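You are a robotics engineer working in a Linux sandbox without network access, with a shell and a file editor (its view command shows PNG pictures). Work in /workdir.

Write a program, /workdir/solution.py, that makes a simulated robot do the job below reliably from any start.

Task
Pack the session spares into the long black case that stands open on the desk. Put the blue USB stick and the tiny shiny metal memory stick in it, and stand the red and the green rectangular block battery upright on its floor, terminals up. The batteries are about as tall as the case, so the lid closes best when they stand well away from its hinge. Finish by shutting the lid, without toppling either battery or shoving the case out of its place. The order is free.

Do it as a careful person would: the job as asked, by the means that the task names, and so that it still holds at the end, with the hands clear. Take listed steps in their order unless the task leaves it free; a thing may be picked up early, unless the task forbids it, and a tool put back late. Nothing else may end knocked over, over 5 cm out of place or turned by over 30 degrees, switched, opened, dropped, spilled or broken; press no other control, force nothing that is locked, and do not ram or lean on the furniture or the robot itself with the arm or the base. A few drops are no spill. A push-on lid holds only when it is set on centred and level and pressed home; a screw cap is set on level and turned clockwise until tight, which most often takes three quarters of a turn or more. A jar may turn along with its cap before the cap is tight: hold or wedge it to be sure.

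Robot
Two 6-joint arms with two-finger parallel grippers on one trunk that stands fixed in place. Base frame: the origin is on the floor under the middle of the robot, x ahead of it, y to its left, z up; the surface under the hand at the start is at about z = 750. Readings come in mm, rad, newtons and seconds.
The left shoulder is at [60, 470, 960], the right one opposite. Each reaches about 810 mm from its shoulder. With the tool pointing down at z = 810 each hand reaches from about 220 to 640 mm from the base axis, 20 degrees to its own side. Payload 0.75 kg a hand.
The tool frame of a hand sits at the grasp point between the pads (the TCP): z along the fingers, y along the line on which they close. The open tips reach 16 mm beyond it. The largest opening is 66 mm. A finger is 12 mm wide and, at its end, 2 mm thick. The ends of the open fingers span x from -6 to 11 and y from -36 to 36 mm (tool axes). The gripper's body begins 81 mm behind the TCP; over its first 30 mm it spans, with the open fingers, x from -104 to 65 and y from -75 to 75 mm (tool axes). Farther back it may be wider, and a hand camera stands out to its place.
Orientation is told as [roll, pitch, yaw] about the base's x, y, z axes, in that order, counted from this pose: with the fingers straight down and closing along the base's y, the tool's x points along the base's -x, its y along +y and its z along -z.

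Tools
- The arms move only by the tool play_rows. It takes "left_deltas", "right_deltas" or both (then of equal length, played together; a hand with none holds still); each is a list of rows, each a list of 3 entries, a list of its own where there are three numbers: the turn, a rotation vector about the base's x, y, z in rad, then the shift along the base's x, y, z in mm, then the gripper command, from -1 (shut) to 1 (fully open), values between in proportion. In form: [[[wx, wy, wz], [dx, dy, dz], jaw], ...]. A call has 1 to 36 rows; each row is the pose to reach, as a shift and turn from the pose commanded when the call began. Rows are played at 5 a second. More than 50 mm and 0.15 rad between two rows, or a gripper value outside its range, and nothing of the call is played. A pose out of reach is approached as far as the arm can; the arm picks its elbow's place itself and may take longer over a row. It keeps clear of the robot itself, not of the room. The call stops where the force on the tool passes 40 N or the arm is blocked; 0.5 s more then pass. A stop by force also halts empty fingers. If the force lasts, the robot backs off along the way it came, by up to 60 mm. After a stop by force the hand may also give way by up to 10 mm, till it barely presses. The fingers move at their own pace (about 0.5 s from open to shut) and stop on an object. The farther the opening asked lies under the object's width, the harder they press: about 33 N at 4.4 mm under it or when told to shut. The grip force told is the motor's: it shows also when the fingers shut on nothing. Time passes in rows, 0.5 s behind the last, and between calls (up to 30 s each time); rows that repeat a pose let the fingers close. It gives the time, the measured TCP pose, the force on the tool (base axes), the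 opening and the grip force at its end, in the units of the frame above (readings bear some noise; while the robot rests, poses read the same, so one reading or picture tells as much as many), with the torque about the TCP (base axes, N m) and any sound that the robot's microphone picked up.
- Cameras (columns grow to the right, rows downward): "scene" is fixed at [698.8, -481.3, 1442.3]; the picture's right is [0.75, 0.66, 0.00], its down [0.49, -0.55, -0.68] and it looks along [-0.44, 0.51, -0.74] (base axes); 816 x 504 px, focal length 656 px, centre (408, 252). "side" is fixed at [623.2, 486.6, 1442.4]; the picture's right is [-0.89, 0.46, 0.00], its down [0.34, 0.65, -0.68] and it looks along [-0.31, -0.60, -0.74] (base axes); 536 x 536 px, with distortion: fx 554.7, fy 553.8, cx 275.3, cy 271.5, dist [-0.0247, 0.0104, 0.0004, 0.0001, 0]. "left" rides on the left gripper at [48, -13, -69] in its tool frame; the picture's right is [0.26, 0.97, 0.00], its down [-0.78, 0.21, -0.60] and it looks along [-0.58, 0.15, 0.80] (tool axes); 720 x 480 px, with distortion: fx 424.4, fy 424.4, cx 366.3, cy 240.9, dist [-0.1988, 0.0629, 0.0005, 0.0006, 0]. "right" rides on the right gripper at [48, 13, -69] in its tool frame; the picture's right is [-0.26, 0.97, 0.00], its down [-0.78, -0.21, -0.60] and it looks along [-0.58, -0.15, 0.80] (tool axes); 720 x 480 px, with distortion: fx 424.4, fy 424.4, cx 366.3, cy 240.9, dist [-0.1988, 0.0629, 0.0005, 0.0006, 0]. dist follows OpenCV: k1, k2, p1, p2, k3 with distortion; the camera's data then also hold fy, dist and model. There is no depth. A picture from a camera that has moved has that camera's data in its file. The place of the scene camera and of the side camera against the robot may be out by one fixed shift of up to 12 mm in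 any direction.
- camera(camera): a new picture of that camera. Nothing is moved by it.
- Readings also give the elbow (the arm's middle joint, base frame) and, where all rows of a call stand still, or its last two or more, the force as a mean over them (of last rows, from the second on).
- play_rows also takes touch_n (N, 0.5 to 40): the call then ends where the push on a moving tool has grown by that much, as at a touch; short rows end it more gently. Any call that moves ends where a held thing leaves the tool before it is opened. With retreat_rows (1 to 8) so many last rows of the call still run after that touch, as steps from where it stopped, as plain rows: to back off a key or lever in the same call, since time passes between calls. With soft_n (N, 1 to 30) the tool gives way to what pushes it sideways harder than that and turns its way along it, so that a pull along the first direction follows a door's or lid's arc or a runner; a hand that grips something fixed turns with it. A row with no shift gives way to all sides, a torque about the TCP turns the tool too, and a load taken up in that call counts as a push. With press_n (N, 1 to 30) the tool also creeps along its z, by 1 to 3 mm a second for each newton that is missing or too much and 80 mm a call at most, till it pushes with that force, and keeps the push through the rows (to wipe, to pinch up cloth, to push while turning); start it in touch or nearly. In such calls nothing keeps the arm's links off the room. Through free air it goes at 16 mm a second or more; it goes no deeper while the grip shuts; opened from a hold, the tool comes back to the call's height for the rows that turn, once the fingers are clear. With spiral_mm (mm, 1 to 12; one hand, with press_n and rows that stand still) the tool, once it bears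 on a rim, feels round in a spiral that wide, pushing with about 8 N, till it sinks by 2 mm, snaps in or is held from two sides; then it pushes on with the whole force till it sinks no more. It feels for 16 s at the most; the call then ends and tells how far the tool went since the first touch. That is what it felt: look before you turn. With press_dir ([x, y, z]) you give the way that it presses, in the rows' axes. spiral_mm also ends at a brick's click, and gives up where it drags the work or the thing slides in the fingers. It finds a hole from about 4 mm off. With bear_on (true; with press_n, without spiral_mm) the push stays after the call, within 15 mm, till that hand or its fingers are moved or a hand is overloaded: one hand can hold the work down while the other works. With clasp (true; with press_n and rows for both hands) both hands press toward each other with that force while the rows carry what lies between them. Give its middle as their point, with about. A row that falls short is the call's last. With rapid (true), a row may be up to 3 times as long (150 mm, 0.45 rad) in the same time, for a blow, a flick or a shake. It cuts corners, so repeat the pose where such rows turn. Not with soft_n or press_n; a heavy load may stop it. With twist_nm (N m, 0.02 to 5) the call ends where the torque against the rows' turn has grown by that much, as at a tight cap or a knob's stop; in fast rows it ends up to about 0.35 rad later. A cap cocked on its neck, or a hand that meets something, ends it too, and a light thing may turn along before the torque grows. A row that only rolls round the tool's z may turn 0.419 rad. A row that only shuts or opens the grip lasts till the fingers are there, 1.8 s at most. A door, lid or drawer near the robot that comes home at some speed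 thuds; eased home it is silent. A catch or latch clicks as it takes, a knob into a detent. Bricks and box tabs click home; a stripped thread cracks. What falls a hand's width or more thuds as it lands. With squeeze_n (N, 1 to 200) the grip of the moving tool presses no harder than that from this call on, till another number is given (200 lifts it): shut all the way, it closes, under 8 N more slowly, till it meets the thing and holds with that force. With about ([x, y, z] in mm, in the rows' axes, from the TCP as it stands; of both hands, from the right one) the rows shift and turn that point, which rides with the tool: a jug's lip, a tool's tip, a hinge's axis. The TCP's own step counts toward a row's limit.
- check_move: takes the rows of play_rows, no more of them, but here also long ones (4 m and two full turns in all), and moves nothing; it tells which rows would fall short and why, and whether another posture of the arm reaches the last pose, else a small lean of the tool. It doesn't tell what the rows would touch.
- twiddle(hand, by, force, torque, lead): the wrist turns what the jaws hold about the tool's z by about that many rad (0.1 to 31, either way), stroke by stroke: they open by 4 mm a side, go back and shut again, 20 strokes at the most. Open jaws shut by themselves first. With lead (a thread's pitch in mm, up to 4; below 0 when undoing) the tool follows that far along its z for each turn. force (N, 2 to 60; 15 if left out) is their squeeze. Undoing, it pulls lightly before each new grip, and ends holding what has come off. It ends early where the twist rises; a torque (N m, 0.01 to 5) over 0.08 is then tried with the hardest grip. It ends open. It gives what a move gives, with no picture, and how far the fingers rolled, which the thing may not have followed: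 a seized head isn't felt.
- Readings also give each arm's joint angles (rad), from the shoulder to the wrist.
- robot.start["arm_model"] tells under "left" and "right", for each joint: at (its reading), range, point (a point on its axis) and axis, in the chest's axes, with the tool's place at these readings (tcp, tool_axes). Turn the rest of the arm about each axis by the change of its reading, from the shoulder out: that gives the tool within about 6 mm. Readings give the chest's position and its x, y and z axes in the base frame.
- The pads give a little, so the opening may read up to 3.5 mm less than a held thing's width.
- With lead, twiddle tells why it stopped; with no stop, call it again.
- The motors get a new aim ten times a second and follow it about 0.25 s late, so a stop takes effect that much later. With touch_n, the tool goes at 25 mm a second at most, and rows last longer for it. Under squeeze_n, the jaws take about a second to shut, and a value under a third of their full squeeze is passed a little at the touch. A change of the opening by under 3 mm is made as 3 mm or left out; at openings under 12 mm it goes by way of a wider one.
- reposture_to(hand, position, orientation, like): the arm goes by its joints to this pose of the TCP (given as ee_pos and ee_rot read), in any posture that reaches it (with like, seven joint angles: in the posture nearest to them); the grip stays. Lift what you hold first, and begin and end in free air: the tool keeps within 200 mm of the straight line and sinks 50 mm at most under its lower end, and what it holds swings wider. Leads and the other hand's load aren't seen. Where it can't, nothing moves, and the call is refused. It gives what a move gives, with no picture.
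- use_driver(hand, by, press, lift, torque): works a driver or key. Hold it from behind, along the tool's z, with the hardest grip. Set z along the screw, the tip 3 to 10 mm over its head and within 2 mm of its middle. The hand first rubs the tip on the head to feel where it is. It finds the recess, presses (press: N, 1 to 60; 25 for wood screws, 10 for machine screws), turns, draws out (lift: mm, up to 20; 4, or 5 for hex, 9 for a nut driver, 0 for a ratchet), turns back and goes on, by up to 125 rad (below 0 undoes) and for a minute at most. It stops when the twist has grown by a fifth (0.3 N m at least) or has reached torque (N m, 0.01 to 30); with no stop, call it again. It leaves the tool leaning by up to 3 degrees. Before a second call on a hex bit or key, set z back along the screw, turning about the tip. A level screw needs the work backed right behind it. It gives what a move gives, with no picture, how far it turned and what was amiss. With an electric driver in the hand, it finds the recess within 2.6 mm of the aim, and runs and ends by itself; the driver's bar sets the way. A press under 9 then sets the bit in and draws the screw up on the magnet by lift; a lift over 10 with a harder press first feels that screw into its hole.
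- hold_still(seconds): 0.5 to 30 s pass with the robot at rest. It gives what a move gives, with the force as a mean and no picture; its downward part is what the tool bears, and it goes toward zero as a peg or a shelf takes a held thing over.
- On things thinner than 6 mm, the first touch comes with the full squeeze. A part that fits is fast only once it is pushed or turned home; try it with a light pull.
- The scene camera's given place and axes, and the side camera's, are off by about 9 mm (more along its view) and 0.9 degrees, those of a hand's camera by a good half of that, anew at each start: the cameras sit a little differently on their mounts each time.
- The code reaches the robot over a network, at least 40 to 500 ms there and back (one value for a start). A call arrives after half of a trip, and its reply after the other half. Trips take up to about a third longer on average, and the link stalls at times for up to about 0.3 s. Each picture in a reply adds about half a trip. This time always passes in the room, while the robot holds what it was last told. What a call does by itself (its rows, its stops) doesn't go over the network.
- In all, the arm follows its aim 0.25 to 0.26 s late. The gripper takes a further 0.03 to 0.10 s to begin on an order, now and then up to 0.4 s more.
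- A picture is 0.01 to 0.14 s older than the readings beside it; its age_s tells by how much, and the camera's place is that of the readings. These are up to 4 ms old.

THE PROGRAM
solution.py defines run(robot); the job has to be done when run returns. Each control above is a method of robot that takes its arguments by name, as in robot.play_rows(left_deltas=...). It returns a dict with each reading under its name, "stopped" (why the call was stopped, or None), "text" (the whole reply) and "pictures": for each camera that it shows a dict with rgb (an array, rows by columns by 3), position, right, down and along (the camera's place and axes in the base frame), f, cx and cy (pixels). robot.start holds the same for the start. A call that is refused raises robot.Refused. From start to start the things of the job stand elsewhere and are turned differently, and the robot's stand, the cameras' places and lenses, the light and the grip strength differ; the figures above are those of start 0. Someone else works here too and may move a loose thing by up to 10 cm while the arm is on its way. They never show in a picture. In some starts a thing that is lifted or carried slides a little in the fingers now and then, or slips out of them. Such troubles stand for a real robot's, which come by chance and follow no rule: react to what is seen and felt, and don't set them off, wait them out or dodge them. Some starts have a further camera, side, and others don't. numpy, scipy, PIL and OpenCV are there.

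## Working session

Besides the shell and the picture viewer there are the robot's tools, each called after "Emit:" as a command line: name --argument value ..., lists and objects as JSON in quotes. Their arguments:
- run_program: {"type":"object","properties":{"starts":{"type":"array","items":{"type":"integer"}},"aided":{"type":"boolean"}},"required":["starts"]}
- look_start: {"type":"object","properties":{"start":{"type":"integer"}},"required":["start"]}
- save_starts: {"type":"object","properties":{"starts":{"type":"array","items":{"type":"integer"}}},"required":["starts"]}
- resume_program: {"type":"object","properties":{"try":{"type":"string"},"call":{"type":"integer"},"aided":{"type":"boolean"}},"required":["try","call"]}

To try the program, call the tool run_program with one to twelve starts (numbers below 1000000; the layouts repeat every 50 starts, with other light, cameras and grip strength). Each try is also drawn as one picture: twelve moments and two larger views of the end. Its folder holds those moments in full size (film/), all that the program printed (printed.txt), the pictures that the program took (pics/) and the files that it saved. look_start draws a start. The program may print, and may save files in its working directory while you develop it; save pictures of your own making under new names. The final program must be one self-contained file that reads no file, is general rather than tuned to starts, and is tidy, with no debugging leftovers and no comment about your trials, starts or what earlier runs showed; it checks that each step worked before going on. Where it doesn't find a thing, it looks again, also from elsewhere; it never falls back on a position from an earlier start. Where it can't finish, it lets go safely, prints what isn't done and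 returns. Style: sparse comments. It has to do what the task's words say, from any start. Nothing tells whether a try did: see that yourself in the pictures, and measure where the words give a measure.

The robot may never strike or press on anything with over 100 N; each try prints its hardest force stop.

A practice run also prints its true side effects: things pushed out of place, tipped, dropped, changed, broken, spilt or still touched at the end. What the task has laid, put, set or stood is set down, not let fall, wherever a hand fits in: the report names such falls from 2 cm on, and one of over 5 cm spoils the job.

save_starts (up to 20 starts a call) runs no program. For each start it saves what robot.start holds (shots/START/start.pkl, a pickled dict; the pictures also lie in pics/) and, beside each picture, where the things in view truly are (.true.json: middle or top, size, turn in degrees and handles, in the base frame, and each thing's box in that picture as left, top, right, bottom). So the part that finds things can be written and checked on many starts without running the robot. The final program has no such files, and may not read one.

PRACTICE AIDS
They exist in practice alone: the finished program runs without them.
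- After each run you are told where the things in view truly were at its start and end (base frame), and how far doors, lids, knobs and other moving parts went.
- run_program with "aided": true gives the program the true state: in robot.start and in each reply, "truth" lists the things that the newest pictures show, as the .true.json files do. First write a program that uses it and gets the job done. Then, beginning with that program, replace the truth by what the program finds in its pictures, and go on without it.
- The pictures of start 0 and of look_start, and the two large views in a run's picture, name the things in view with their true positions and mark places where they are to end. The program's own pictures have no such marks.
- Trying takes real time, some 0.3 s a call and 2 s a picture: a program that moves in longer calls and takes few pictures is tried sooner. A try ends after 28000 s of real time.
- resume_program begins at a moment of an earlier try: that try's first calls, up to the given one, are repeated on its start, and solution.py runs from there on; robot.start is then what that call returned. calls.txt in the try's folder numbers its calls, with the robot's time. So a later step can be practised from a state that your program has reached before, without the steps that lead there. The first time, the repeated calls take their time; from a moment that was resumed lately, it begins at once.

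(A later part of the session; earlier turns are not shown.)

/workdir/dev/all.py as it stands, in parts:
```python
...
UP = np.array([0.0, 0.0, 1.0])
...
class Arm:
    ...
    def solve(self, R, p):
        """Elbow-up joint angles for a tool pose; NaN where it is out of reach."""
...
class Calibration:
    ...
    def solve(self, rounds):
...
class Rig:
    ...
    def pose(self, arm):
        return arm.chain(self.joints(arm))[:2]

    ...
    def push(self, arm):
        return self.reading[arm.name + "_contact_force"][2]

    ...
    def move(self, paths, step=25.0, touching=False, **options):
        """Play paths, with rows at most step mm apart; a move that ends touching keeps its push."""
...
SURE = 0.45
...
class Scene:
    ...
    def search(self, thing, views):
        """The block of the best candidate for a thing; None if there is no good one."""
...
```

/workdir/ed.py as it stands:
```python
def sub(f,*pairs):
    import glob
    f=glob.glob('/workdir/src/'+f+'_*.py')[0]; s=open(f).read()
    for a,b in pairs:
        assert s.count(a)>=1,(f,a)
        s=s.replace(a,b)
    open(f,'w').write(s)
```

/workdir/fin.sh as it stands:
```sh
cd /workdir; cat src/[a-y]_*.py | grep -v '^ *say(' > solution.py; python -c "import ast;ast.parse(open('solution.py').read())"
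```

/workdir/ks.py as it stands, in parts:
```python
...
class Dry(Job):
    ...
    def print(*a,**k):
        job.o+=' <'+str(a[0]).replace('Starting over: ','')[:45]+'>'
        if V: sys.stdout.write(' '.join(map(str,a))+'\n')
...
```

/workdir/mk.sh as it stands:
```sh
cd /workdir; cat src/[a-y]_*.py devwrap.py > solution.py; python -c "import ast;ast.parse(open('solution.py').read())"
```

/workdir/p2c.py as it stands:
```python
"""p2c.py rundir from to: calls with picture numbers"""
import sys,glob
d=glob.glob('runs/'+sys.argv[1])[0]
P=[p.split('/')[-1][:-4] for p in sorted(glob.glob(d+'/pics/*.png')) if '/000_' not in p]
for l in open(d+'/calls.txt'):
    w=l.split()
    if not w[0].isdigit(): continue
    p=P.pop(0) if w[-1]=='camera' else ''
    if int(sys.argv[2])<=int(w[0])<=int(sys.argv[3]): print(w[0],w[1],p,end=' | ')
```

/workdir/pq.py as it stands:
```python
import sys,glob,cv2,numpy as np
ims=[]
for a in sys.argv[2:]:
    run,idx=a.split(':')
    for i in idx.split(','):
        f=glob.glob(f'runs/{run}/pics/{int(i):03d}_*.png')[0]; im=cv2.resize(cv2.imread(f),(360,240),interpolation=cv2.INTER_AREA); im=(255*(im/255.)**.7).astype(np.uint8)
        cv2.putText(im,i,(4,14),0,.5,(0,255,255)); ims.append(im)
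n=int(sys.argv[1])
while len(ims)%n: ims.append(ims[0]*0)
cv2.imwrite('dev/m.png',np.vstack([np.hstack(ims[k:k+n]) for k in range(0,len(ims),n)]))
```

Emit:
run_program --starts '[346,344,94,246,323,330]' --aided true

```text
start 346: the program ran to its end; ended at 343 s after 151 calls; force stops 0; side effects: none; picture: runs/046_start346/film.png
truly, at the start (base frame, mm): usb stick middle [399.0, -369.0, 754.0], turned -43.0 degrees; microphone case inside top [430.0, -50.0, 755.0], turned -90.0 degrees; memory stick middle [544.0, -229.0, 752.0], turned 18.0 degrees; block battery middle [462.0, 91.0, 774.0], turned 148.0 degrees; block battery middle [618.0, 102.0, 774.0], turned -1.0 degrees; microphone case lid middle [505.0, -50.0, 848.0], turned to 115.0 degrees (shut 0.0, open 115.0); microphone case middle [430.0, -50.0, 776.0], turned -90.0 degrees; percussion shaker middle [665.0, 135.0, 805.0], turned -90.0 degrees; touch stylus middle [640.0, -1.0, 754.0], turned -85.0 degrees; yellow patch lead middle [730.0, -214.0, 769.0]; cassette middle [655.0, 240.0, 755.0], turned -96.0 degrees; red patch lead middle [738.0, -137.0, 769.0]
truly, at the end (base frame, mm): microphone case lid middle [429.0, -49.0, 806.0], turned to 1.2 degrees (shut 0.0, open 115.0); microfibre cloth middle [520.0, -599.0, 753.0], its own corners [[355.0, -430.0, 753.0], [353.0, -753.0, 754.0], [676.0, -761.0, 753.0], [678.0, -438.0, 755.0]], 100% lying open; microphone case middle [431.0, -49.0, 776.0], turned -90.0 degrees; cassette middle [670.0, 370.0, 755.0], turned -86.0 degrees; mug middle [675.0, 520.0, 797.0], turned 50.0 degrees; cassette middle [655.0, 240.0, 755.0], turned -96.0 degrees; lid middle [680.0, 640.0, 960.0], turned -90.0 degrees
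truly, parts that move: microphone case lid turns from 0 (shut) to 115 (open) degrees: 115 at the start, 1.1 to 115 on the way, 1.2 at the end; lead test button slides from 0 (shut) to 2 (open) mm: -0 at the start, -0 to -0 on the way, -0 at the end
Starting over: the USB stick is not where it was

start 344: the program ran to its end; ended at 666 s after 243 calls; force stops 0; side effects: none; picture: runs/046_start344/film.png
truly, at the start (base frame, mm): usb stick middle [416.0, -180.0, 754.0], turned 148.0 degrees; microphone case inside top [430.0, 0.0, 755.0], turned -90.0 degrees; memory stick middle [599.0, -92.0, 752.0], turned 9.0 degrees; block battery middle [481.0, 207.0, 774.0], turned 24.0 degrees; block battery middle [581.0, 120.0, 774.0], turned 67.0 degrees; microphone case lid middle [505.0, 0.0, 848.0], turned to 115.0 degrees (shut 0.0, open 115.0); microphone case middle [430.0, 0.0, 776.0], turned -90.0 degrees; touch stylus middle [640.0, 49.0, 754.0], turned -85.0 degrees
truly, at the end (base frame, mm): microphone case lid middle [437.0, -2.0, 806.0], turned to 1.0 degrees (shut 0.0, open 115.0); microfibre cloth middle [520.0, -549.0, 753.0], its own corners [[355.0, -380.0, 753.0], [353.0, -703.0, 754.0], [676.0, -711.0, 753.0], [678.0, -388.0, 755.0]], 100% lying open; cassette middle [655.0, 290.0, 755.0], turned -96.0 degrees; cassette middle [670.0, 420.0, 755.0], turned -86.0 degrees; mug middle [675.0, 570.0, 797.0], turned 50.0 degrees; percussion shaker middle [665.0, 185.0, 805.0], turned -90.0 degrees; microphone case middle [439.0, -2.0, 776.0], turned -91.0 degrees
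truly, parts that move: microphone case lid turns from 0 (shut) to 115 (open) degrees: 115 at the start, 0.9 to 115 on the way, 1 at the end
Starting over: the memory stick was missed
Starting over: the memory stick is not where it was

start 94: the program ran to its end; ended at 430 s after 157 calls; force stops 0; side effects: none; picture: runs/046_start94/film.png
truly, at the start (base frame, mm): usb stick middle [416.0, -180.0, 754.0], turned 148.0 degrees; microphone case inside top [430.0, 0.0, 755.0], turned -90.0 degrees; memory stick middle [599.0, -92.0, 752.0], turned 9.0 degrees; block battery middle [481.0, 207.0, 774.0], turned 24.0 degrees; block battery middle [581.0, 120.0, 774.0], turned 67.0 degrees; microphone case lid middle [505.0, 0.0, 848.0], turned to 115.0 degrees (shut 0.0, open 115.0); microphone case middle [430.0, 0.0, 776.0], turned -90.0 degrees; percussion shaker middle [665.0, 185.0, 805.0], turned -90.0 degrees; cassette middle [655.0, 290.0, 755.0], turned -96.0 degrees; touch stylus middle [640.0, 50.0, 754.0], turned -85.0 degrees
truly, at the end (base frame, mm): microphone case lid middle [433.0, 1.0, 806.0], turned to 1.1 degrees (shut 0.0, open 115.0); microfibre cloth middle [521.0, -549.0, 753.0], its own corners [[355.0, -379.0, 753.0], [353.0, -703.0, 754.0], [676.0, -711.0, 753.0], [678.0, -388.0, 755.0]], 100% lying open; cassette middle [655.0, 290.0, 755.0], turned -96.0 degrees; cassette middle [670.0, 420.0, 755.0], turned -86.0 degrees; mug middle [675.0, 570.0, 797.0], turned 50.0 degrees; percussion shaker middle [665.0, 185.0, 805.0], turned -90.0 degrees; microphone case middle [435.0, 1.0, 776.0], turned -90.0 degrees
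truly, parts that move: microphone case lid turns from 0 (shut) to 115 (open) degrees: 115 at the start, 1 to 115 on the way, 1.1 at the end; headphone level knob turns from 0 (shut) to 270 (open) degrees: 0 at the start, 0 to 0 on the way, 0 at the end

start 246: the program ran to its end; ended at 571 s after 197 calls; force stops 0; side effects: none; picture: runs/046_start246/film.png
truly, at the start (base frame, mm): usb stick middle [399.0, -369.0, 754.0], turned -43.0 degrees; microphone case inside top [430.0, -50.0, 755.0], turned -90.0 degrees; memory stick middle [544.0, -229.0, 752.0], turned 18.0 degrees; block battery middle [462.0, 91.0, 774.0], turned 148.0 degrees; block battery middle [618.0, 102.0, 774.0], turned -1.0 degrees; microphone case lid middle [505.0, -50.0, 848.0], turned to 115.0 degrees (shut 0.0, open 115.0); microphone case middle [430.0, -50.0, 776.0], turned -90.0 degrees; percussion shaker middle [665.0, 135.0, 805.0], turned -90.0 degrees; touch stylus middle [640.0, -1.0, 754.0], turned -85.0 degrees; cassette middle [655.0, 240.0, 755.0], turned -96.0 degrees; yellow patch lead middle [730.0, -214.0, 769.0]
truly, at the end (base frame, mm): microphone case lid middle [429.0, -48.0, 806.0], turned to 1.1 degrees (shut 0.0, open 115.0); microfibre cloth middle [520.0, -599.0, 753.0], its own corners [[355.0, -430.0, 753.0], [353.0, -753.0, 754.0], [676.0, -761.0, 753.0], [678.0, -438.0, 755.0]], 100% lying open; microphone case middle [431.0, -48.0, 776.0], turned -90.0 degrees; cassette middle [670.0, 370.0, 755.0], turned -86.0 degrees; mug middle [675.0, 520.0, 797.0], turned 50.0 degrees; cassette middle [655.0, 240.0, 755.0], turned -96.0 degrees
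truly, parts that move: microphone case lid turns from 0 (shut) to 115 (open) degrees: 115 at the start, 1 to 115 on the way, 1.1 at the end
Starting over: stopped in row 12 (left hand): the held thing left the tool; the commanded pose is now the measured one

start 323: the program ran to its end; ended at 404 s after 169 calls; force stops 0; side effects: none; picture: runs/046_start323/film.png
truly, at the start (base frame, mm): usb stick middle [468.0, -355.0, 754.0], turned 80.0 degrees; microphone case inside top [480.0, -50.0, 755.0], turned -90.0 degrees; memory stick middle [573.0, -109.0, 752.0], turned -138.0 degrees; block battery middle [482.0, 173.0, 774.0], turned -150.0 degrees; block battery middle [507.0, 129.0, 774.0], turned 59.0 degrees; microphone case lid middle [555.0, -50.0, 848.0], turned to 115.0 degrees (shut 0.0, open 115.0); microphone case middle [480.0, -50.0, 776.0], turned -90.0 degrees; percussion shaker middle [715.0, 135.0, 805.0], turned -90.0 degrees
truly, at the end (base frame, mm): microphone case lid middle [480.0, -54.0, 806.0], turned to 1.3 degrees (shut 0.0, open 115.0); microfibre cloth middle [571.0, -599.0, 753.0], its own corners [[405.0, -429.0, 753.0], [403.0, -753.0, 754.0], [726.0, -761.0, 753.0], [728.0, -438.0, 755.0]], 100% lying open; microphone case middle [482.0, -54.0, 776.0], turned -90.0 degrees; cassette middle [720.0, 370.0, 755.0], turned -86.0 degrees
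truly, parts that move: microphone case lid turns from 0 (shut) to 115 (open) degrees: 115 at the start, 1.2 to 115 on the way, 1.3 at the end

start 330: the program ran to its end; ended at 311 s after 129 calls; force stops 0; side effects: none; picture: runs/046_start330/film.png
truly, at the start (base frame, mm): usb stick middle [470.0, -292.0, 754.0], turned 98.0 degrees; microphone case inside top [480.0, -50.0, 755.0], turned -90.0 degrees; memory stick middle [564.0, -185.0, 752.0], turned -22.0 degrees; block battery middle [421.0, 109.0, 774.0], turned -162.0 degrees; block battery middle [514.0, 85.0, 774.0], turned -18.0 degrees; microphone case lid middle [555.0, -50.0, 848.0], turned to 115.0 degrees (shut 0.0, open 115.0); microphone case middle [480.0, -50.0, 776.0], turned -90.0 degrees
truly, at the end (base frame, mm): microphone case lid middle [479.0, -51.0, 806.0], turned to 1.3 degrees (shut 0.0, open 115.0); microfibre cloth middle [570.0, -599.0, 753.0], its own corners [[405.0, -430.0, 753.0], [403.0, -753.0, 754.0], [726.0, -761.0, 753.0], [728.0, -438.0, 755.0]], 100% lying open; microphone case middle [481.0, -51.0, 776.0], turned -90.0 degrees
truly, parts that move: microphone case lid turns from 0 (shut) to 115 (open) degrees: 115 at the start, 1.1 to 115 on the way, 1.3 at the end
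```

```bash
cd /workdir && grep -v "watch\|terminals\|shows" runs/046_start344/out.txt | cut -c1-200 | head -150
```

```text
 17  21s case [430.5  -1.5   0.  115. ] 21.80
 17  21s find the red battery ((0.87 [481.  205.2 774. ]) (0.27 [491.5 204.5 759. ]))
 17  21s find the green battery ((0.79 [581. 117. 774.]) (0.78 [581.2 116.8 774. ]))
 17  21s find the USB stick ((0.90 [ 421.2 -185.8  754.5]) (0.89 [ 421.5 -185.8  754.5]))
 17  21s find the memory stick ((0.53 [599.  -93.5 752.5]) (0.53 [599.  -93.5 752.5]))
 18  51s      T usb s [ -14. -180.  754.] 148.00 0 true-est 
 18  51s      T memor [169. -92. 752.] 9.00 0 true-est 
 18  51s      T block [ 51. 207. 774.] 24.00 0 true-est 
 18  51s      T block [151. 120. 774.] 67.00 0 true-est 
 18  51s      T (microphone case lid 115.00)
 18  51s      T (430.00 0.00 776.00 -90.00)
 21  54s find the memory stick ((0.53 [599.  -93.8 752.5]) (0.53 [599.  -93.8 752.5]))
 32  92s find the memory stick ((0.66 [599.2 -94.2 752.5]) (0.65 [599.2 -94.5 752.5]))
 33  98s choose the USB stick True 1.00 ((1.28 0.22 right False))
 35 104s confirm the USB stick 0.93 0.00
 38 108s confirm the USB stick 0.95 0.35
 42 114s at grasp [-0.  -0.5 -0.1] 0.02 34.00
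 43 117s      T usb s [ -15. -181.  755.] 148.00 0 true-est 
 43 117s gap 16.80 18.00
 44 120s      T usb s [ -20. -177.  818.] 148.00 0 true-est [-4.3  3.  -0. ]
 45 123s      T usb s [ -8. -50. 841.] -180.00 1 true-est [-6.5  0.   1. ]
 46 124s      T usb s [ -7. -49. 840.] -180.00 0 true-est [-6.3  0.4  1.1]
 49 129s      T usb s [ -5. -49. 760.] -180.00 0 true-est [-6.1  1.   1.2]
 49 129s down [ 1.4  0.2 -0.7] (3.60 4.80 5.40) 1.07 16.80
 50 131s      T usb s [ -5. -50. 759.] -180.00 0 true-est [-7.   0.7  0.1]
 50 131s      T (430.00 1.00 776.00 -90.00)
 50 131s put [ -0.2 -50.2 759.5]
 52 140s choose the memory stick True 1.00 ((7.20 2.22 right True))
 58 162s      T (microphone case lid 33.90)
 59 166s      T (microphone case lid 8.80)
 60 170s      T (microphone case lid 7.90)
 61 170s confirm the memory stick 0.31 0.75
 62 175s      T (microphone case lid 7.20)
 63 177s      T (microphone case lid 7.00)
 64 177s confirm the memory stick 0.26 1.06
 65 180s      T (microphone case lid 6.70)
 66 181s      T (microphone case lid 6.60)
 67 183s      T (microphone case lid 6.50)
 68 184s      T (microphone case lid 6.40)
 69 185s      T (microphone case lid 6.30)
 70 187s      T (microphone case lid 6.20)
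 71 188s      T (microphone case lid 6.10)
 72 189s at grasp [1.8 0.5 4.1] 2.08 34.48
 73 192s      T memor [169. -92. 752.] 19.00 0 true-est 
 73 192s      T (microphone case lid 5.90)
 73 192s gap 0.00 12.00
 73 192s TROUBLE the memory stick was missed
 74 193s      T memor [172. -96. 752.] 20.00 0 true-est 
 74 193s      T (microphone case lid 5.80)
 75 196s      T (microphone case lid 5.70)
 76 200s      T (microphone case lid 5.50)
 77 208s      T usb s [ -6.1 -50.1 759. ] 180.00 0 true-est 
 77 208s      T (microphone case lid 77.90)
 77 208s      T (433.00 -2.00 776.00 -91.00)
 78 212s      T (microphone case lid 109.30)
 97 245s case [433.5  -3.7  -1.  108.8] 20.19
 97 245s find the red battery ((0.85 [481.5 204.8 774. ]) (0.24 [490.5 208.8 763. ]))
 97 245s find the green battery ((0.83 [581.  116.5 774. ]) (0.29 [583. 107. 759.]))
 97 245s find the memory stick ((0.65 [601.5 -97.  752.5]) (0.65 [601.2 -97.  752.5]))
 97 245s choose the memory stick True 1.00 ((11.71 7.08 right False) (7.68 2.19 right True))
102 276s      T (microphone case lid 33.00)
102 276s      T (432.00 -2.00 776.00 -91.00)
103 280s      T (microphone case lid 8.10)
105 287s confirm the memory stick 0.93 1.12
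106 297s      T (microphone case lid 6.00)
108 299s confirm the memory stick 0.17 0.00
108 299s TROUBLE the memory stick is not where it was
110 312s      T usb s [ -5.1 -50.1 759. ] 179.00 0 true-est 
110 312s      T (microphone case lid 79.20)
110 312s      T (434.00 -5.00 776.00 -91.00)
111 317s      T (microphone case lid 111.10)
130 350s case [435.   -6.7  -1.3 110.9] 20.09
130 350s find the red battery ((0.84 [481.5 204.8 774. ]) (0.23 [490.5 208.5 763. ]))
130 350s find the green battery ((0.82 [581.5 116.5 774. ]) (0.32 [586.8 108.2 763. ]))
130 350s find the memory stick ((0.59 [601.8 -97.2 752.5]) (0.58 [602.  -97.5 752.5]))
130 350s choose the memory stick True 1.00 ((7.71 2.28 right True))
138 384s      T (microphone case lid 33.70)
139 387s      T (microphone case lid 8.90)
140 394s      T (microphone case lid 7.70)
141 394s confirm the memory stick 0.93 0.75
144 406s confirm the memory stick 0.20 0.50
151 417s at grasp [ 1.5 -2.2  0.9] 2.09 30.82
152 420s      T memor [171.6 -88.  752. ] 32.00 1 true-est 
152 420s gap 10.90 12.00
153 423s      T memor [ 141.9 -106.5  801. ] 32.00 1 true-est [ 0.9 -0.3 -0.2]
153 423s      T (microphone case lid 5.60)
154 426s      T memor [  50.  -229.2  839. ] -25.00 1 true-est [ 1.  -1.2 -0.8]
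154 426s      T (microphone case lid 5.40)
155 434s      T usb s [ -5.3 -50.2 759. ] 179.00 0 true-est [-52.8 179.7 -80.9]
155 434s      T memor [  51.  -228.4  840. ] -25.00 1 true-est [3.4 1.5 0.1]
155 434s      T (microphone case lid 79.70)
155 434s      T (436.00 -7.00 776.00 -92.00)
156 439s      T memor [  50.  -228.4  840. ] -25.00 1 true-est [ 2.8  1.8 -0.3]
156 439s      T (microphone case lid 110.50)
157 442s      T memor [  50.  -228.4  841. ] -25.00 1 true-est [2.4 1.8 0.1]
159 452s      T memor [-16.3 -19.6 842. ] -1.00 19 true-est [-0.   1.3 -0.8]
160 453s      T memor [-15.4 -18.5 841. ] -1.00 19 true-est [-0.6  1.5 -0.8]
163 458s      T memor [  6.6 -17.8 763. ] -1.00 18 true-est [-0.9  2.  -1.6]
163 458s      T (microphone case lid 110.60)
163 458s down [1.5 0.2 2. ] (-14.50 -16.20 6.30) 3.34 10.90
164 461s      T memor [  6.6 -17.8 757. ] -1.00 0 true-est [-3.2  1.8 -5.6]
164 461s put [  6.  -20.1 757.5]
166 468s choose the red battery True 1.00 ((2.00 0.48 left False))
168 473s confirm the red battery 0.90 0.50
171 478s confirm the red battery 0.77 0.50
172 481s at grasp [0.4 0.8 0.5] 0.23 34.00
173 483s      T block [ 38.5 214.5 774. ] 25.00 0 true-est 
173 483s gap 16.50 18.00
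174 486s      T block [ 24.8 208.  833. ] 24.00 1 true-est [-2.2  2.2  0.3]
175 489s      T block [-18.1  30.4 862. ] -1.00 1 true-est [-1.   1.  -0.7]
176 491s      T block [-17.1  31.4 859. ] -2.00 1 true-est [-0.8  2.  -1.6]
177 492s      T block [-19.1  31.4 855. ] -1.00 0 true-est [-0.9  1.4 -2. ]
180 496s      T block [-19.1  30.4 779. ] -1.00 0 true-est [-0.7  0.5 -1. ]
180 496s down [-0.3 -0.2  0.9] (-5.20 7.10 8.00) 1.32 16.50
181 498s      T (microphone case lid 110.70)
181 498s put [-18.  30. 779.]
186 512s inspect the red battery 0.47 [-26.5  31.3 779. ] -67.46
188 516s inspect the red battery 0.96 [-16.2  27.5 779. ] 2.15
189 521s choose the green battery True 1.00 ((7.53 3.50 left True))
198 548s      T (microphone case lid 8.60)
199 552s      T (microphone case lid 7.80)
200 552s confirm the green battery 0.80 2.47
203 557s confirm the green battery 0.78 0.00
207 564s at grasp [ 1.1 -0.6  0.2] 3.25 42.00
208 566s      T block [139.6 128.9 774. ] 67.00 1 true-est 
208 566s gap 25.50 26.00
209 569s      T block [112.1 142.  826. ] 67.00 1 true-est [-0.7  2.   2.1]
210 572s      T block [ 48.9 232.8 861. ] 105.00 0 true-est [-2.3  2.8  0.8]
211 580s      T usb s [ -5.1 -50.1 759. ] 179.00 0 true-est [ -55.5 -280.5 -102. ]
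211 580s      T memor [  7.3 -16.9 757. ] -1.00 0 true-est [ -43.1 -247.3 -104. ]
211 580s      T block [-18.6  31.7 779. ] 0.00 0 true-est [ -69.  -198.7  -82. ]
211 580s      T block [ 50.  228.9 862. ] 105.00 0 true-est [-0.4 -1.5  1. ]
211 580s      T (microphone case lid 78.80)
211 580s      T (438.00 -4.00 776.00 -91.00)
213 588s      T block [ 50.  228.9 863. ] 105.00 0 true-est [-0.1 -1.7  1.1]
214 594s      T block [ 50.  228.9 864. ] 105.00 0 true-est [ 0.1 -0.6  0.2]
215 597s      T block [-25.2  69.6 863. ] 89.00 0 true-est [-1.6 -0.8  0.8]
216 598s      T block [-23.2  68.6 859. ] 89.00 0 true-est [-2.  -1.1  1.8]
219 603s      T block [-23.2  68.6 779. ] 89.00 1 true-est [-1.2 -1.8  1.3]
219 603s down [ 0.2  0.3 -1.4] (-3.30 5.00 5.90) 1.98 25.50
220 605s      T block [-18.5  30.7 779. ] 0.00 0 true-est [  1.8 -38.3   1.7]
220 605s      T block [-23.2  68.6 779. ] 89.00 0 true-est [-2.9 -0.4  1.7]
220 605s put [-22.  70. 779.]
225 619s inspect the red battery 0.97 [-14.5  30.3 779. ] 3.58
227 621s inspect the green battery 0.68 [-23.6  63.5 779. ] 0.72
234 646s      T (microphone case lid 32.40)
235 650s      T (microphone case lid 7.40)
236 653s      T (microphone case lid 1.00)
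237 657s      T usb s [ -5.1 -50.1 759. ] 180.00 0 true-est 
237 657s      T memor [  7.3 -16.9 757. ] 0.00 0 true-est 
```

```bash
cd /workdir && for s in 346 246 94 323 330; do echo == $s; grep "choose\|put\|inspect\|TROUBLE\|ajar\|down\|gap" runs/046_start$s/out.txt | cut -c1-160; done
```

```text
== 346
 17  17s choose the USB stick True 1.00 ((1.30 0.23 right False))
 19  45s TROUBLE the USB stick is not where it was
 37  68s choose the USB stick True 1.00 ((0.93 0.26 right False))
 46  90s gap 16.80 18.00
 54 103s down [-1.3  0.4  1.6] (2.50 2.70 6.40) 0.68 16.80
 55 106s put [ -0.1 -50.  759.5]
 57 114s choose the memory stick True 1.00 ((3.85 1.29 right False))
 68 136s gap 10.90 12.00
 76 151s down [ 0.3 -1.4  0.4] (1.20 0.60 6.00) 2.53 10.90
 77 153s put [ -6.1 -20.  757.5]
 79 161s choose the red battery True 1.00 ((6.02 4.08 left False) (7.35 1.83 left True))
 86 179s gap 16.50 18.00
 92 190s down [ 2.3 -0.8 -0.6] (2.80 -5.10 5.60) 1.54 16.50
 93 192s put [-18.  30. 779.]
 98 206s inspect the red battery 1.04 [-13.5  28.3 779. ] 168.24
 99 211s choose the green battery True 1.00 ((10.40 5.70 left True))
113 248s gap 16.50 18.00
126 284s down [-0.5 -0.4  1.8] (-0.50 1.00 3.70) 2.88 16.50
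127 287s put [-13.9  70.1 779. ]
132 300s inspect the red battery 0.95 [-13.5  29.3 779. ] -10.03
134 302s inspect the green battery 0.96 [-10.4  68.9 779. ] 0.00
145 337s ajar 2.10 (-11.10 8.20 9.80)
== 246
 17  22s choose the USB stick True 1.00 ((1.30 0.22 right False))
 27  66s gap 17.00 18.00
 34  88s down [ 1.2 -0.6  2.2] (0.80 1.40 9.60) 1.08 17.00
 35  91s put [ -0.1 -50.2 759.5]
 37 100s choose the memory stick True 1.00 ((3.85 1.30 right False))
 45 122s gap 10.90 12.00
 51 138s down [-0.6  1.2  1.7] (2.10 -0.10 7.70) 2.53 10.90
 52 141s put [ -6.1 -20.2 757.5]
 54 149s choose the red battery True 1.00 ((6.02 4.08 left False) (7.25 1.74 left True))
 61 170s gap 16.60 18.00
 67 182s down [ 0.6 -1.8  0.1] (0.00 -1.20 5.60) 1.59 16.60
 68 185s put [-17.9  30.1 779. ]
 73 199s inspect the red battery 0.95 [-14.4  27.6 779. ] -0.72
 74 206s choose the green battery True 1.00 ((9.71 4.98 left True))
 87 246s gap 16.60 18.00
 88 250s TROUBLE stopped in row 12 (left hand): the held thing left the tool; the commanded pose is now the measured one
115 322s inspect the red battery 0.71 [-15.2  27.6 779. ] 159.65
120 337s choose the green battery True 1.00 ()
120 337s choose the green battery True 0.40 ()
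120 337s choose the green battery False 1.00 ((7.23 5.04 left True))
136 383s gap 25.60 26.00
146 436s down [-0.3 -0.1  1.5] (-14.00 4.60 9.10) 0.21 25.60
147 439s put [-20.  229.9 774. ]
152 453s inspect the red battery 0.92 [-15.2  27.6 779. ] 177.55
157 469s choose the green battery True 1.00 ((3.45 0.28 left False))
167 490s gap 16.60 18.00
173 504s down [ 0.1 -0.4  0.7] (3.90 -5.70 4.60) 3.02 16.60
174 507s put [-10.1  80.  779. ]
178 519s inspect the red battery 0.94 [-15.7  27.6 779. ] -0.72
180 522s inspect the green battery 1.02 [-10.1  79.2 779. ] 91.01
191 561s ajar 2.56 (-10.80 8.90 8.50)
== 94
 33 100s choose the USB stick True 1.00 ((1.25 0.21 right False))
 44 119s gap 17.20 18.00
 50 131s down [-1.1  0.9  1. ] (2.80 3.20 5.10) 1.03 17.20
 51 133s put [ -0.1 -50.1 759.5]
 53 142s choose the memory stick True 1.00 ((7.15 2.20 right True))
 71 191s gap 10.90 12.00
 82 230s down [ 1.1 -0.2  0.5] (-13.10 -18.20 3.90) 3.63 10.90
 83 232s put [  0.  -20.1 757.5]
 85 239s choose the red battery True 1.00 ((1.80 0.48 left False))
 92 253s gap 16.50 18.00
 98 265s down [ 0.9 -1.9 -0.6] (3.10 -4.20 7.30) 1.33 16.50
 99 267s put [-13.9  30.1 779. ]
104 281s inspect the red battery 0.98 [-12.2  26.6 779. ] 2.86
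105 287s choose the green battery True 1.00 ((7.48 3.37 left True))
123 332s gap 25.70 26.00
134 369s down [-0.1 -1.9  0.7] (2.40 -3.50 6.10) 1.76 25.70
135 371s put [-21.9  70.1 779. ]
140 385s inspect the red battery 0.57 [-16.4  30.6 779. ] -178.23
142 387s inspect the green battery 0.90 [-18.9  66.8 779. ] 93.16
151 421s ajar 1.64 (-10.70 8.00 9.90)
== 323
 17  20s choose the USB stick True 1.00 ((1.20 0.12 right False))
 30  65s gap 16.80 18.00
 39  82s down [2.1 0.9 1.1] (-0.90 0.20 8.50) 1.09 16.80
 40  85s put [ -0.1 -50.  759.5]
 81 189s choose the memory stick True 1.00 ((3.63 0.81 right False))
 92 221s gap 10.80 12.00
101 240s down [ 2.5 -0.2  1.7] (3.30 3.20 5.60) 2.98 10.80
102 242s put [ -0.1 -20.  757.5]
104 251s choose the red battery True 1.00 ((7.88 1.43 left False))
114 270s gap 25.30 26.00
123 287s down [ 2.5 -0.6  1.6] (-8.50 11.60 4.40) 7.82 25.30
124 290s put [ -6.   40.1 779. ]
129 305s inspect the red battery 1.07 [  0.3  37.6 779. ] 92.86
130 312s choose the green battery True 1.00 ((5.91 1.04 left False))
140 330s gap 16.40 18.00
146 342s down [ 0.3 -1.1  1. ] (1.80 -0.60 7.10) 3.82 16.40
147 344s put [-10.  80. 779.]
151 357s inspect the red battery 1.06 [  0.3  38.4 779. ] 91.73
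153 360s inspect the green battery 1.03 [ -8.   78.2 779. ] 91.43
163 396s ajar 2.60 (-12.40 -6.20 7.50)
== 330
 17  17s choose the USB stick True 1.00 ((1.16 0.13 right False))
 28  54s gap 16.90 18.00
 34  66s down [2.3 2.  1.9] (-3.20 -1.70 11.80) 1.04 16.90
 35  68s put [ -0.2 -49.9 759.5]
 37  76s choose the memory stick True 1.00 ((7.24 4.20 right False) (6.40 2.05 right True))
 53 122s gap 11.00 12.00
 64 155s down [1.4 0.2 1.5] (0.00 -1.50 6.00) 2.33 11.00
 65 157s put [ -0.1 -20.  757.5]
 67 165s choose the red battery True 1.00 ((7.48 0.75 left False) (7.71 5.05 right False) (11.02 7.53 right True))
 75 185s gap 16.50 18.00
 81 195s down [ 1.4 -0.5 -0.3] (-18.40 25.60 5.60) 6.44 16.50
 82 198s put [ -6.  30. 779.]
 87 212s inspect the red battery 1.07 [ -2.   27.3 779. ] 170.39
 88 218s choose the green battery True 1.00 ((8.19 4.71 left False) (9.53 4.37 left True))
 98 238s gap 26.00 26.00
104 252s down [ 2.1  0.3 -0.1] (1.80 -3.90 5.60) 2.73 26.00
105 255s put [-21.9  70.1 779. ]
109 268s inspect the red battery 1.05 [ -3.5  27.3 779. ] 167.53
111 269s inspect the green battery 0.96 [-20.4  71.6 779. ] 90.00
123 305s ajar 2.21 (-14.70 -5.70 9.80)
```

```bash
cd /workdir && grep -n "def inspect" -A16 src_bak41/f_job.py; python p2c.py 046_start344 58 66; echo; python p2c.py 046_start344 103 110; echo; python p2c.py 046_start344 140 146
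```

```text
289:    def inspect(self):
290-        """Check that the batteries stand in the case with their terminals up."""
291-        for thing in self.scene.things:
292-            if thing.packed and thing.standing:
293-                top = thing.box.centre + 10 * UP
294-                sides = (self.look_at([top], unit(UP + [-0.2, lean, 0])) for lean in (0, 0.7, -0.7))
295-                thing.packed = any(self.scene.terminals(thing, thing.box, views) > SURE for views in sides)
296-                if not thing.packed:
297-                    thing.tumbled = True
298-                    raise Trouble(f"{thing.name} does not stand where it was put")
299-
300-    def shut_lid(self):
301-        """Lower the lid, feel with a light touch that it is down, and see that it has not stayed up."""
302-        rig, scene = self.rig, self.scene
303-        for arm in self.arms:
304-            self.park(arm)
305-        sweeps = {arm: lid_sweep(scene, arm, scene.case.angle, LID_LOW + LID_PLAY) for arm in self.arms}
58 162.4  | 59 166.2  | 60 170.1  | 61 170.4 079_right | 62 175.3  | 63 177.2  | 64 177.5 083_right | 65 180.2  | 66 181.4  | 
103 280.0  | 104 286.8  | 105 287.1 132_right | 106 297.4  | 107 299.3  | 108 299.6 136_right | 109 304.3  | 110 312.4  | 
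140 394.2  | 141 394.6 173_right | 142 404.7  | 143 406.4  | 144 406.7 176_right | 145 409.6  | 146 410.9  | 
```

```bash
cd /workdir && python pq.py 3 046_start344:79,132,173,83,136,176
```

```text
(no output)
```

View /workdir/dev/m.png

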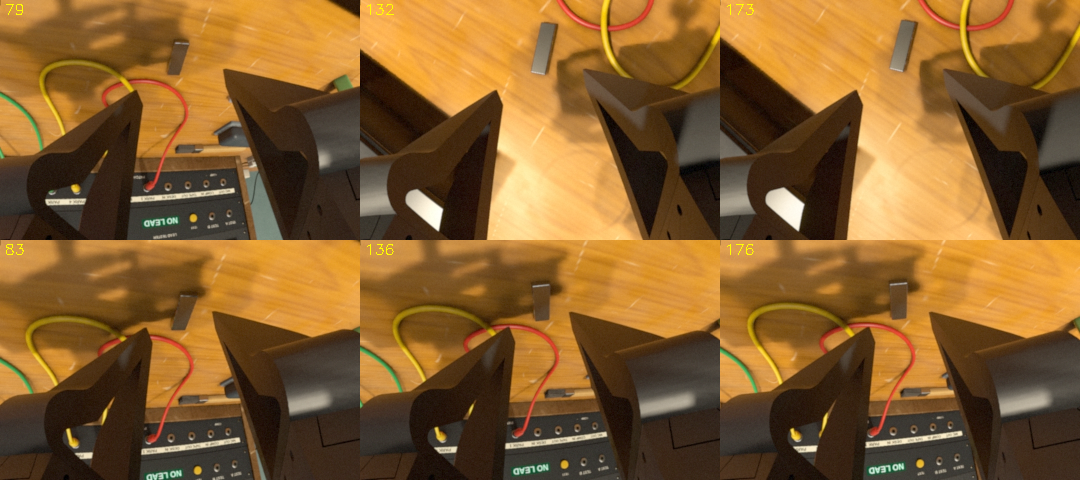

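```bash
cd /workdir && cat > t35.py <<'E'
import pickle,sys,numpy as np
np.set_printoptions(precision=1,suppress=True)
f=open(f'runs/{sys.argv[1]}/log2.pkl','rb'); n=0; a=sys.argv[4]
while True:
    try: name,kw,r=pickle.load(f)
    except EOFError: break
    if int(sys.argv[2])<=n<=int(sys.argv[3]) and name=='play_rows':
        rows=kw.get(a+'_deltas')
        print(n,len(rows) if rows else 0,np.array(rows[-1][1]) if rows else '',r[a+'_ee_pos'],r[a+'_contact_force'],r[a+'_finger_gap'],np.round(r[a+'_joint angles'],3).tolist())
    n+=1
E
python t35.py 046_start344 63 75 right; python t35.py 046_start344 143 153 right
```

```text
63 5 [ 10.    6.8 -23.2] [570.6, -113.5, 799.5] [-16.5, -10.2, 4.5] 34.2 [0.611, 0.829, 0.0, 1.25, -0.012, 0.543, -0.019]
65 7 [ 13.7  15.5 -25.2] [586.2, -98.6, 773.8] [-18.1, -12.8, 4.4] 34.2 [0.618, 0.953, 0.0, 1.096, -0.016, 0.576, -0.019]
66 2 [ 4.3 -3.  17.4] [586.4, -102.3, 769.7] [20.4, 14.9, -7.6] 34.2 [0.611, 0.953, 0.0, 1.112, -0.005, 0.56, -0.031]
67 2 [0.9 5.9 9. ] [586.1, -99.5, 772.7] [-1.8, -3.1, -6.7] 34.2 [0.62, 0.951, 0.0, 1.1, -0.033, 0.574, 0.002]
68 2 [ 0.1 -5.4 -4.1] [586.8, -101.2, 772.8] [20.8, 15.7, -8.7] 34.2 [0.614, 0.948, 0.0, 1.11, -0.017, 0.562, -0.024]
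69 3 [ -1.5   0.2 -21.8] [588.5, -99.7, 774.1] [-16.8, -11.4, 4.8] 34.2 [0.611, 0.948, 0.0, 1.11, 0.0, 0.548, -0.028]
70 2 [ 0. -0. -1.] [588.4, -99.9, 773.3] [-16.0, -10.1, 4.3] 34.2 [0.611, 0.951, 0.0, 1.11, 0.0, 0.548, -0.028]
71 2 [ 0. -0. -1.] [588.7, -99.9, 773.4] [-14.0, -9.6, 4.4] 34.2 [0.611, 0.951, 0.0, 1.108, 0.0, 0.548, -0.028]
72 2 [ 0. -0. -1.] [588.7, -99.8, 772.3] [-13.6, -8.7, 4.9] 34.2 [0.611, 0.953, 0.0, 1.108, 0.0, 0.548, -0.028]
73 6 [0. 0. 0.] [589.9, -98.3, 773.3] [-13.8, -10.1, 4.4] 0.0 [0.613, 0.956, 0.0, 1.096, 0.0, 0.553, -0.024]
74 3 [0. 0. 0.] [590.1, -98.4, 773.2] [-2.8, -1.6, 4.4] 11.8 [0.611, 0.958, 0.0, 1.096, 0.0, 0.552, -0.024]
75 7 [-18.7 -13.1  65.3] [569.6, -113.8, 815.9] [19.2, 13.2, -6.7] 12.0 [0.609, 0.789, 0.0, 1.271, 0.009, 0.545, -0.026]
143 4 [ 12.3   5.  -31.4] [574.8, -113.9, 807.1] [-15.7, -11.0, 3.8] 31.1 [0.609, 0.82, 0.0, 1.241, -0.023, 0.546, -0.002]
145 8 [ 16.    6.5 -33.7] [591.5, -107.9, 774.0] [-20.0, -13.1, 3.1] 31.1 [0.602, 0.948, 0.0, 1.108, -0.026, 0.567, 0.002]
146 2 [-3.   5.8  0.8] [589.6, -103.9, 774.7] [-13.5, -9.7, 2.8] 31.1 [0.609, 0.949, 0.0, 1.098, -0.028, 0.576, 0.003]
147 2 [-0.  -4.6 -2.4] [590.0, -103.8, 773.3] [7.8, 5.3, 2.9] 31.1 [0.609, 0.949, 0.0, 1.107, -0.03, 0.56, 0.003]
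148 3 [ 3.1 -1.3 -5.1] [591.4, -107.5, 769.7] [-10.3, -7.3, 5.4] 31.1 [0.604, 0.955, 0.0, 1.108, -0.026, 0.557, 0.007]
149 2 [ 0.2  0.1 -0.7] [591.1, -107.5, 768.6] [-13.5, -9.4, 5.4] 31.1 [0.604, 0.956, 0.0, 1.107, -0.026, 0.557, 0.007]
150 2 [ 0.3  0.2 -0.7] [591.3, -107.4, 768.6] [-15.9, -10.8, 7.5] 31.1 [0.602, 0.958, 0.0, 1.107, -0.026, 0.557, 0.007]
151 2 [ 0.3  0.2 -0.6] [591.6, -107.3, 768.6] [-19.7, -12.1, 8.1] 31.1 [0.602, 0.958, 0.0, 1.105, -0.026, 0.557, 0.007]
152 6 [0. 0. 0.] [593.8, -107.5, 768.6] [-4.3, -4.1, 6.3] 10.9 [0.602, 0.96, 0.0, 1.105, -0.03, 0.546, 0.012]
153 12 [-31.1 -16.2  72.5] [563.4, -124.9, 817.6] [18.5, 11.2, -6.8] 10.9 [0.607, 0.761, 0.0, 1.312, -0.04, 0.559, 0.023]
```

```bash
cd /workdir && cat > t36.py <<'E'
import glob,re,numpy as np
rows=[]
for f in sorted(glob.glob('runs/0[2-4]*/out.txt')):
    L=open(f).read().split('\n'); last=None
    for l in L:
        m=re.search(r'at grasp \[(.*?)\]',l)
        if m: last=[float(x) for x in m.group(1).split()]
        m=re.search(r' gap ([\d.]+) ([\d.]+)',l)
        if m and last:
            rows.append((f.split('/')[1],float(m.group(2)),float(m.group(1)),last[2])); last=None
for w in (12,18):
    z=np.array([r[3] for r in rows if r[1]==w]); print(w,len(z),np.percentile(z,[0,10,50,75,90,95,100]))
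for r in rows:
    if r[2]<r[1]-4 or (r[1]==12 and r[3]>2.2): print(r)
E
python t36.py
```

```text
12 65 [-0.6   0.    1.    1.7   2.36  3.48 10.  ]
18 202 [-3.2 -1.4 -0.3  0.2  0.8  1.   5.1]
('020_start35', 12.0, 11.0, 3.6)
('024_start123', 12.0, 0.0, 2.5)
('024_start123', 12.0, 0.0, 1.1)
('024_start73', 12.0, 0.0, 1.7)
('024_start73', 12.0, 0.0, 6.1)
('024_start73', 12.0, 0.0, 2.4)
('027_start173', 12.0, 0.0, 10.0)
('027_start173', 12.0, 10.8, 3.0)
('032_start178', 26.0, 0.0, 24.2)
('034_start139', 12.0, 11.1, 2.3)
('046_start344', 12.0, 0.0, 4.1)
```

```bash
cd /workdir && cat > /tmp/e.py <<'E'
from ed import sub
sub('f',
("""        if quality <= SURE and (quality > 0.45 * SURE and shift < 7 or thing.tries > 2):""",
 """        if quality <= SURE and (shift < min(30 * quality, 7) or thing.tries > 2):"""),
("""                box = box if quality > SURE else thing.box
                if scene.terminals""","""                box = box if quality > 2 * SURE else thing.box
                if scene.terminals"""),
("""        for depth in () if thing.standing else range(4):
            rig.move({arm: arm.solve(R, p - depth * UP)}, 5, True)
            if rig.push(arm) > 8:
""","""        for depth in () if thing.standing else (0, 1, 2, 3, 5, 7, 9):
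            rig.move({arm: arm.solve(R, p - depth * UP)}, 5, True)
            if rig.push(arm) > 8 or depth > 2 and rig.pose(arm)[1][2] < p[2] + 2:
"""))
E
PYTHONPATH=/workdir python /tmp/e.py; sh mk.sh; for s in 346 246; do echo == $s; grep -v "watch\|terminals\|shows\|lid" runs/046_start$s/out.txt | cut -c1-160 | tail -48; done
```

```text
== 346
 71 145s      T memor [ -8. -22. 839.] -180.00 15 true-est [-0.2 -2.2 -0.6]
 72 146s      T memor [ -4. -22. 842.] 180.00 16 true-est [-0.3 -2.1 -0. ]
 73 147s      T memor [ -8. -23. 839.] 180.00 15 true-est [-0.6 -2.4 -0.4]
 76 151s      T memor [ -6. -24. 763.] 180.00 15 true-est [-0.2 -2.6  0.1]
 76 151s down [ 0.3 -1.4  0.4] (1.20 0.60 6.00) 2.53 10.90
 77 153s      T memor [ -5. -24. 757.] 180.00 0 true-est [ 0.8 -2.8 -4.6]
 77 153s put [ -6.1 -20.  757.5]
 79 161s choose the red battery True 1.00 ((6.02 4.08 left False) (7.35 1.83 left True))
 81 169s confirm the red battery 0.83 0.56
 84 174s confirm the red battery 0.85 0.00
 85 177s at grasp [ 0.3 -0.6 -0.5] 3.87 34.00
 86 179s      T block [ 33. 139. 775.] 147.00 1 true-est 
 86 179s gap 16.50 18.00
 87 182s      T block [  7. 154. 832.] 147.00 1 true-est [ 2.  -3.1  1.2]
 88 186s      T block [-16.  29. 862.] 170.00 0 true-est [ 1.5 -2.8  1. ]
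 89 186s      T block [-17.  27. 859.] 169.00 1 true-est [ 2.  -2.6  1. ]
 92 190s      T block [-14.  27. 779.] 170.00 0 true-est [ 1.7 -2.2  0.6]
 92 190s down [ 2.3 -0.8 -0.6] (2.80 -5.10 5.60) 1.54 16.50
 93 192s put [-18.  30. 779.]
 98 206s inspect the red battery 1.04 [-13.5  28.3 779. ] 168.24
 99 211s choose the green battery True 1.00 ((10.40 5.70 left True))
106 234s      T block [-14.  26. 779.] 170.00 0 true-est 
108 238s confirm the green battery 0.64 3.09
109 242s      T memor [ -5. -24. 757.] 179.00 0 true-est 
111 244s confirm the green battery 0.79 2.75
112 246s at grasp [-0.4  1.1 -0.8] 4.44 34.00
113 248s      T block [188. 152. 774.] 2.00 1 true-est 
113 248s gap 16.50 18.00
114 251s      T block [148. 149. 820.] 2.00 1 true-est [ 4.2 -1.9  0.8]
115 253s      T block [ 55. 229. 860.] 22.00 0 true-est [ 2.5 -0.5 -0.1]
116 261s      T memor [ -5. -23. 757.] 180.00 0 true-est [ -56.2 -253.1 -103.8]
116 261s      T block [ 54. 230. 861.] 22.00 0 true-est [ 2.8 -0.1  0.2]
117 265s      T usb s [  7. -52. 759.] 1.00 0 true-est [ -43.7 -282.9 -101.7]
118 268s      T block [ 54. 230. 862.] 22.00 0 true-est [ 3.2 -0.8  0.3]
119 275s      T block [ 54. 230. 863.] 22.00 0 true-est [ 3.  -0.6  0.3]
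120 277s      T block [-11.  68. 862.] 0.00 0 true-est [ 3.9 -2.7  0.9]
121 278s      T block [-10.  66. 859.] 0.00 1 true-est [ 3.1 -2.3 -1.1]
122 279s      T block [-12.  69. 855.] 0.00 1 true-est [ 3.7 -1.9  0.1]
123 280s      T block [ -9.  70. 856.] 0.00 0 true-est [ 3.8 -1.9 -0.2]
126 284s      T block [-11.  67. 781.] 0.00 1 true-est [ 3.5 -2.6  0.2]
126 284s down [-0.5 -0.4  1.8] (-0.50 1.00 3.70) 2.88 16.50
127 287s      T block [-11.  67. 779.] 0.00 0 true-est [ 3.4 -3.3 -1.3]
127 287s put [-13.9  70.1 779. ]
132 300s inspect the red battery 0.95 [-13.5  29.3 779. ] -10.03
134 302s inspect the green battery 0.96 [-10.4  68.9 779. ] 0.00
142 327s      T block [-11.  67. 779.] 1.00 0 true-est 
143 330s      T (431.00 -49.00 776.00 -90.00)
145 337s ajar 2.10 (-11.10 8.20 9.80)
== 246
113 315s find the green battery ((0.92 [570.8  55.8 759. ]) (0.92 [571.   55.8 759. ]))
115 322s inspect the red battery 0.71 [-15.2  27.6 779. ] 159.65
119 332s ends (1 1.52)
120 337s choose the green battery True 1.00 ()
120 337s choose the green battery True 0.40 ()
120 337s choose the green battery False 1.00 ((7.23 5.04 left True))
128 369s confirm the green battery 0.67 1.03
131 373s confirm the green battery 0.68 0.25
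135 380s at grasp [-1.5 -0.2 -3.1] 4.63 57.57
136 383s      T block [142. 107. 759.] -113.00 90 true-est 
136 383s gap 25.60 26.00
137 387s      T block [114. 119. 817.] -113.00 91 true-est [-0.1 -1.5 -0.4]
138 395s      T block [ 72. 198. 820.] 62.00 43 true-est [ 1.1 -1.3 -0.9]
139 401s      T block [ 49. 229. 845.] -168.00 91 true-est [ 1.2 -0.6 -0.8]
140 409s      T usb s [ -4. -52. 759.] 180.00 0 true-est [ -52.  -282.8  -87.4]
140 409s      T memor [ -8. -20. 757.] 180.00 0 true-est [ -56.  -250.8  -89.4]
140 409s      T block [-16.  28. 779.] -180.00 0 true-est [ -64.  -202.8  -67.4]
140 409s      T block [ 48. 230. 846.] -168.00 91 true-est [ 0.  -0.8 -0.4]
140 409s      T (431.00 -49.00 776.00 -90.00)
141 414s      T block [ 48. 230. 847.] -168.00 91 true-est [-0.  -0.9 -0.3]
142 417s      T block [ 48. 230. 848.] -168.00 91 true-est [-0.2 -0.8 -0.3]
143 424s      T block [ 48. 230. 849.] -168.00 91 true-est [-0.7 -0.4 -0.9]
144 431s      T block [-17. 228. 859.] -31.00 4 true-est [ 1.  -0.9 -0.5]
145 432s      T block [-19. 229. 857.] -30.00 4 true-est [ 1.2 -1.4 -1. ]
146 436s      T block [-19. 228. 775.] -30.00 5 true-est [ 1.2 -1.7 -0.8]
146 436s down [-0.3 -0.1  1.5] (-14.00 4.60 9.10) 0.21 25.60
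147 439s      T block [-18. 228. 774.] -30.00 0 true-est [ 1.2 -1.4 -0.6]
147 439s put [-20.  229.9 774. ]
152 453s inspect the red battery 0.92 [-15.2  27.6 779. ] 177.55
156 465s ends (1.88 1)
157 469s choose the green battery True 1.00 ((3.45 0.28 left False))
159 474s confirm the green battery 0.93 0.75
162 480s confirm the green battery 0.82 0.50
166 488s at grasp [ 2.  -0.6  0.9] 0.18 34.00
167 490s      T block [-18. 228. 775.] -30.00 0 true-est 
167 490s gap 16.60 18.00
168 494s      T block [-28. 231. 835.] -30.00 1 true-est [ 0.5 -1.5  0.8]
169 497s      T block [-10.  79. 862.] -90.00 1 true-est [-1.  -2.5  1.1]
170 499s      T block [-11.  78. 859.] -90.00 0 true-est [ 0.2 -1.3  0.7]
173 504s      T block [-10.  78. 781.] -90.00 0 true-est [-0.  -1.5  1.3]
173 504s down [ 0.1 -0.4  0.7] (3.90 -5.70 4.60) 3.02 16.60
174 507s      T block [-11.  79. 779.] -91.00 0 true-est [-0.8 -0.6 -0.1]
174 507s put [-10.1  80.  779. ]
178 519s inspect the red battery 0.94 [-15.7  27.6 779. ] -0.72
180 522s inspect the green battery 1.02 [-10.1  79.2 779. ] 91.01
188 551s      T memor [ -9. -20. 757.] 180.00 0 true-est 
190 558s      T (431.00 -48.00 776.00 -90.00)
191 561s ajar 2.56 (-10.80 8.90 8.50)
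```

```bash
cd /workdir && sh fin.sh && grep -n "say" solution.py; awk 'length>120' solution.py; python -m pyflakes solution.py 2>&1 | head; cp solution.py final_v5.py; cp -r src src_bak47
```

```text
python3.13: No module named pyflakes
```

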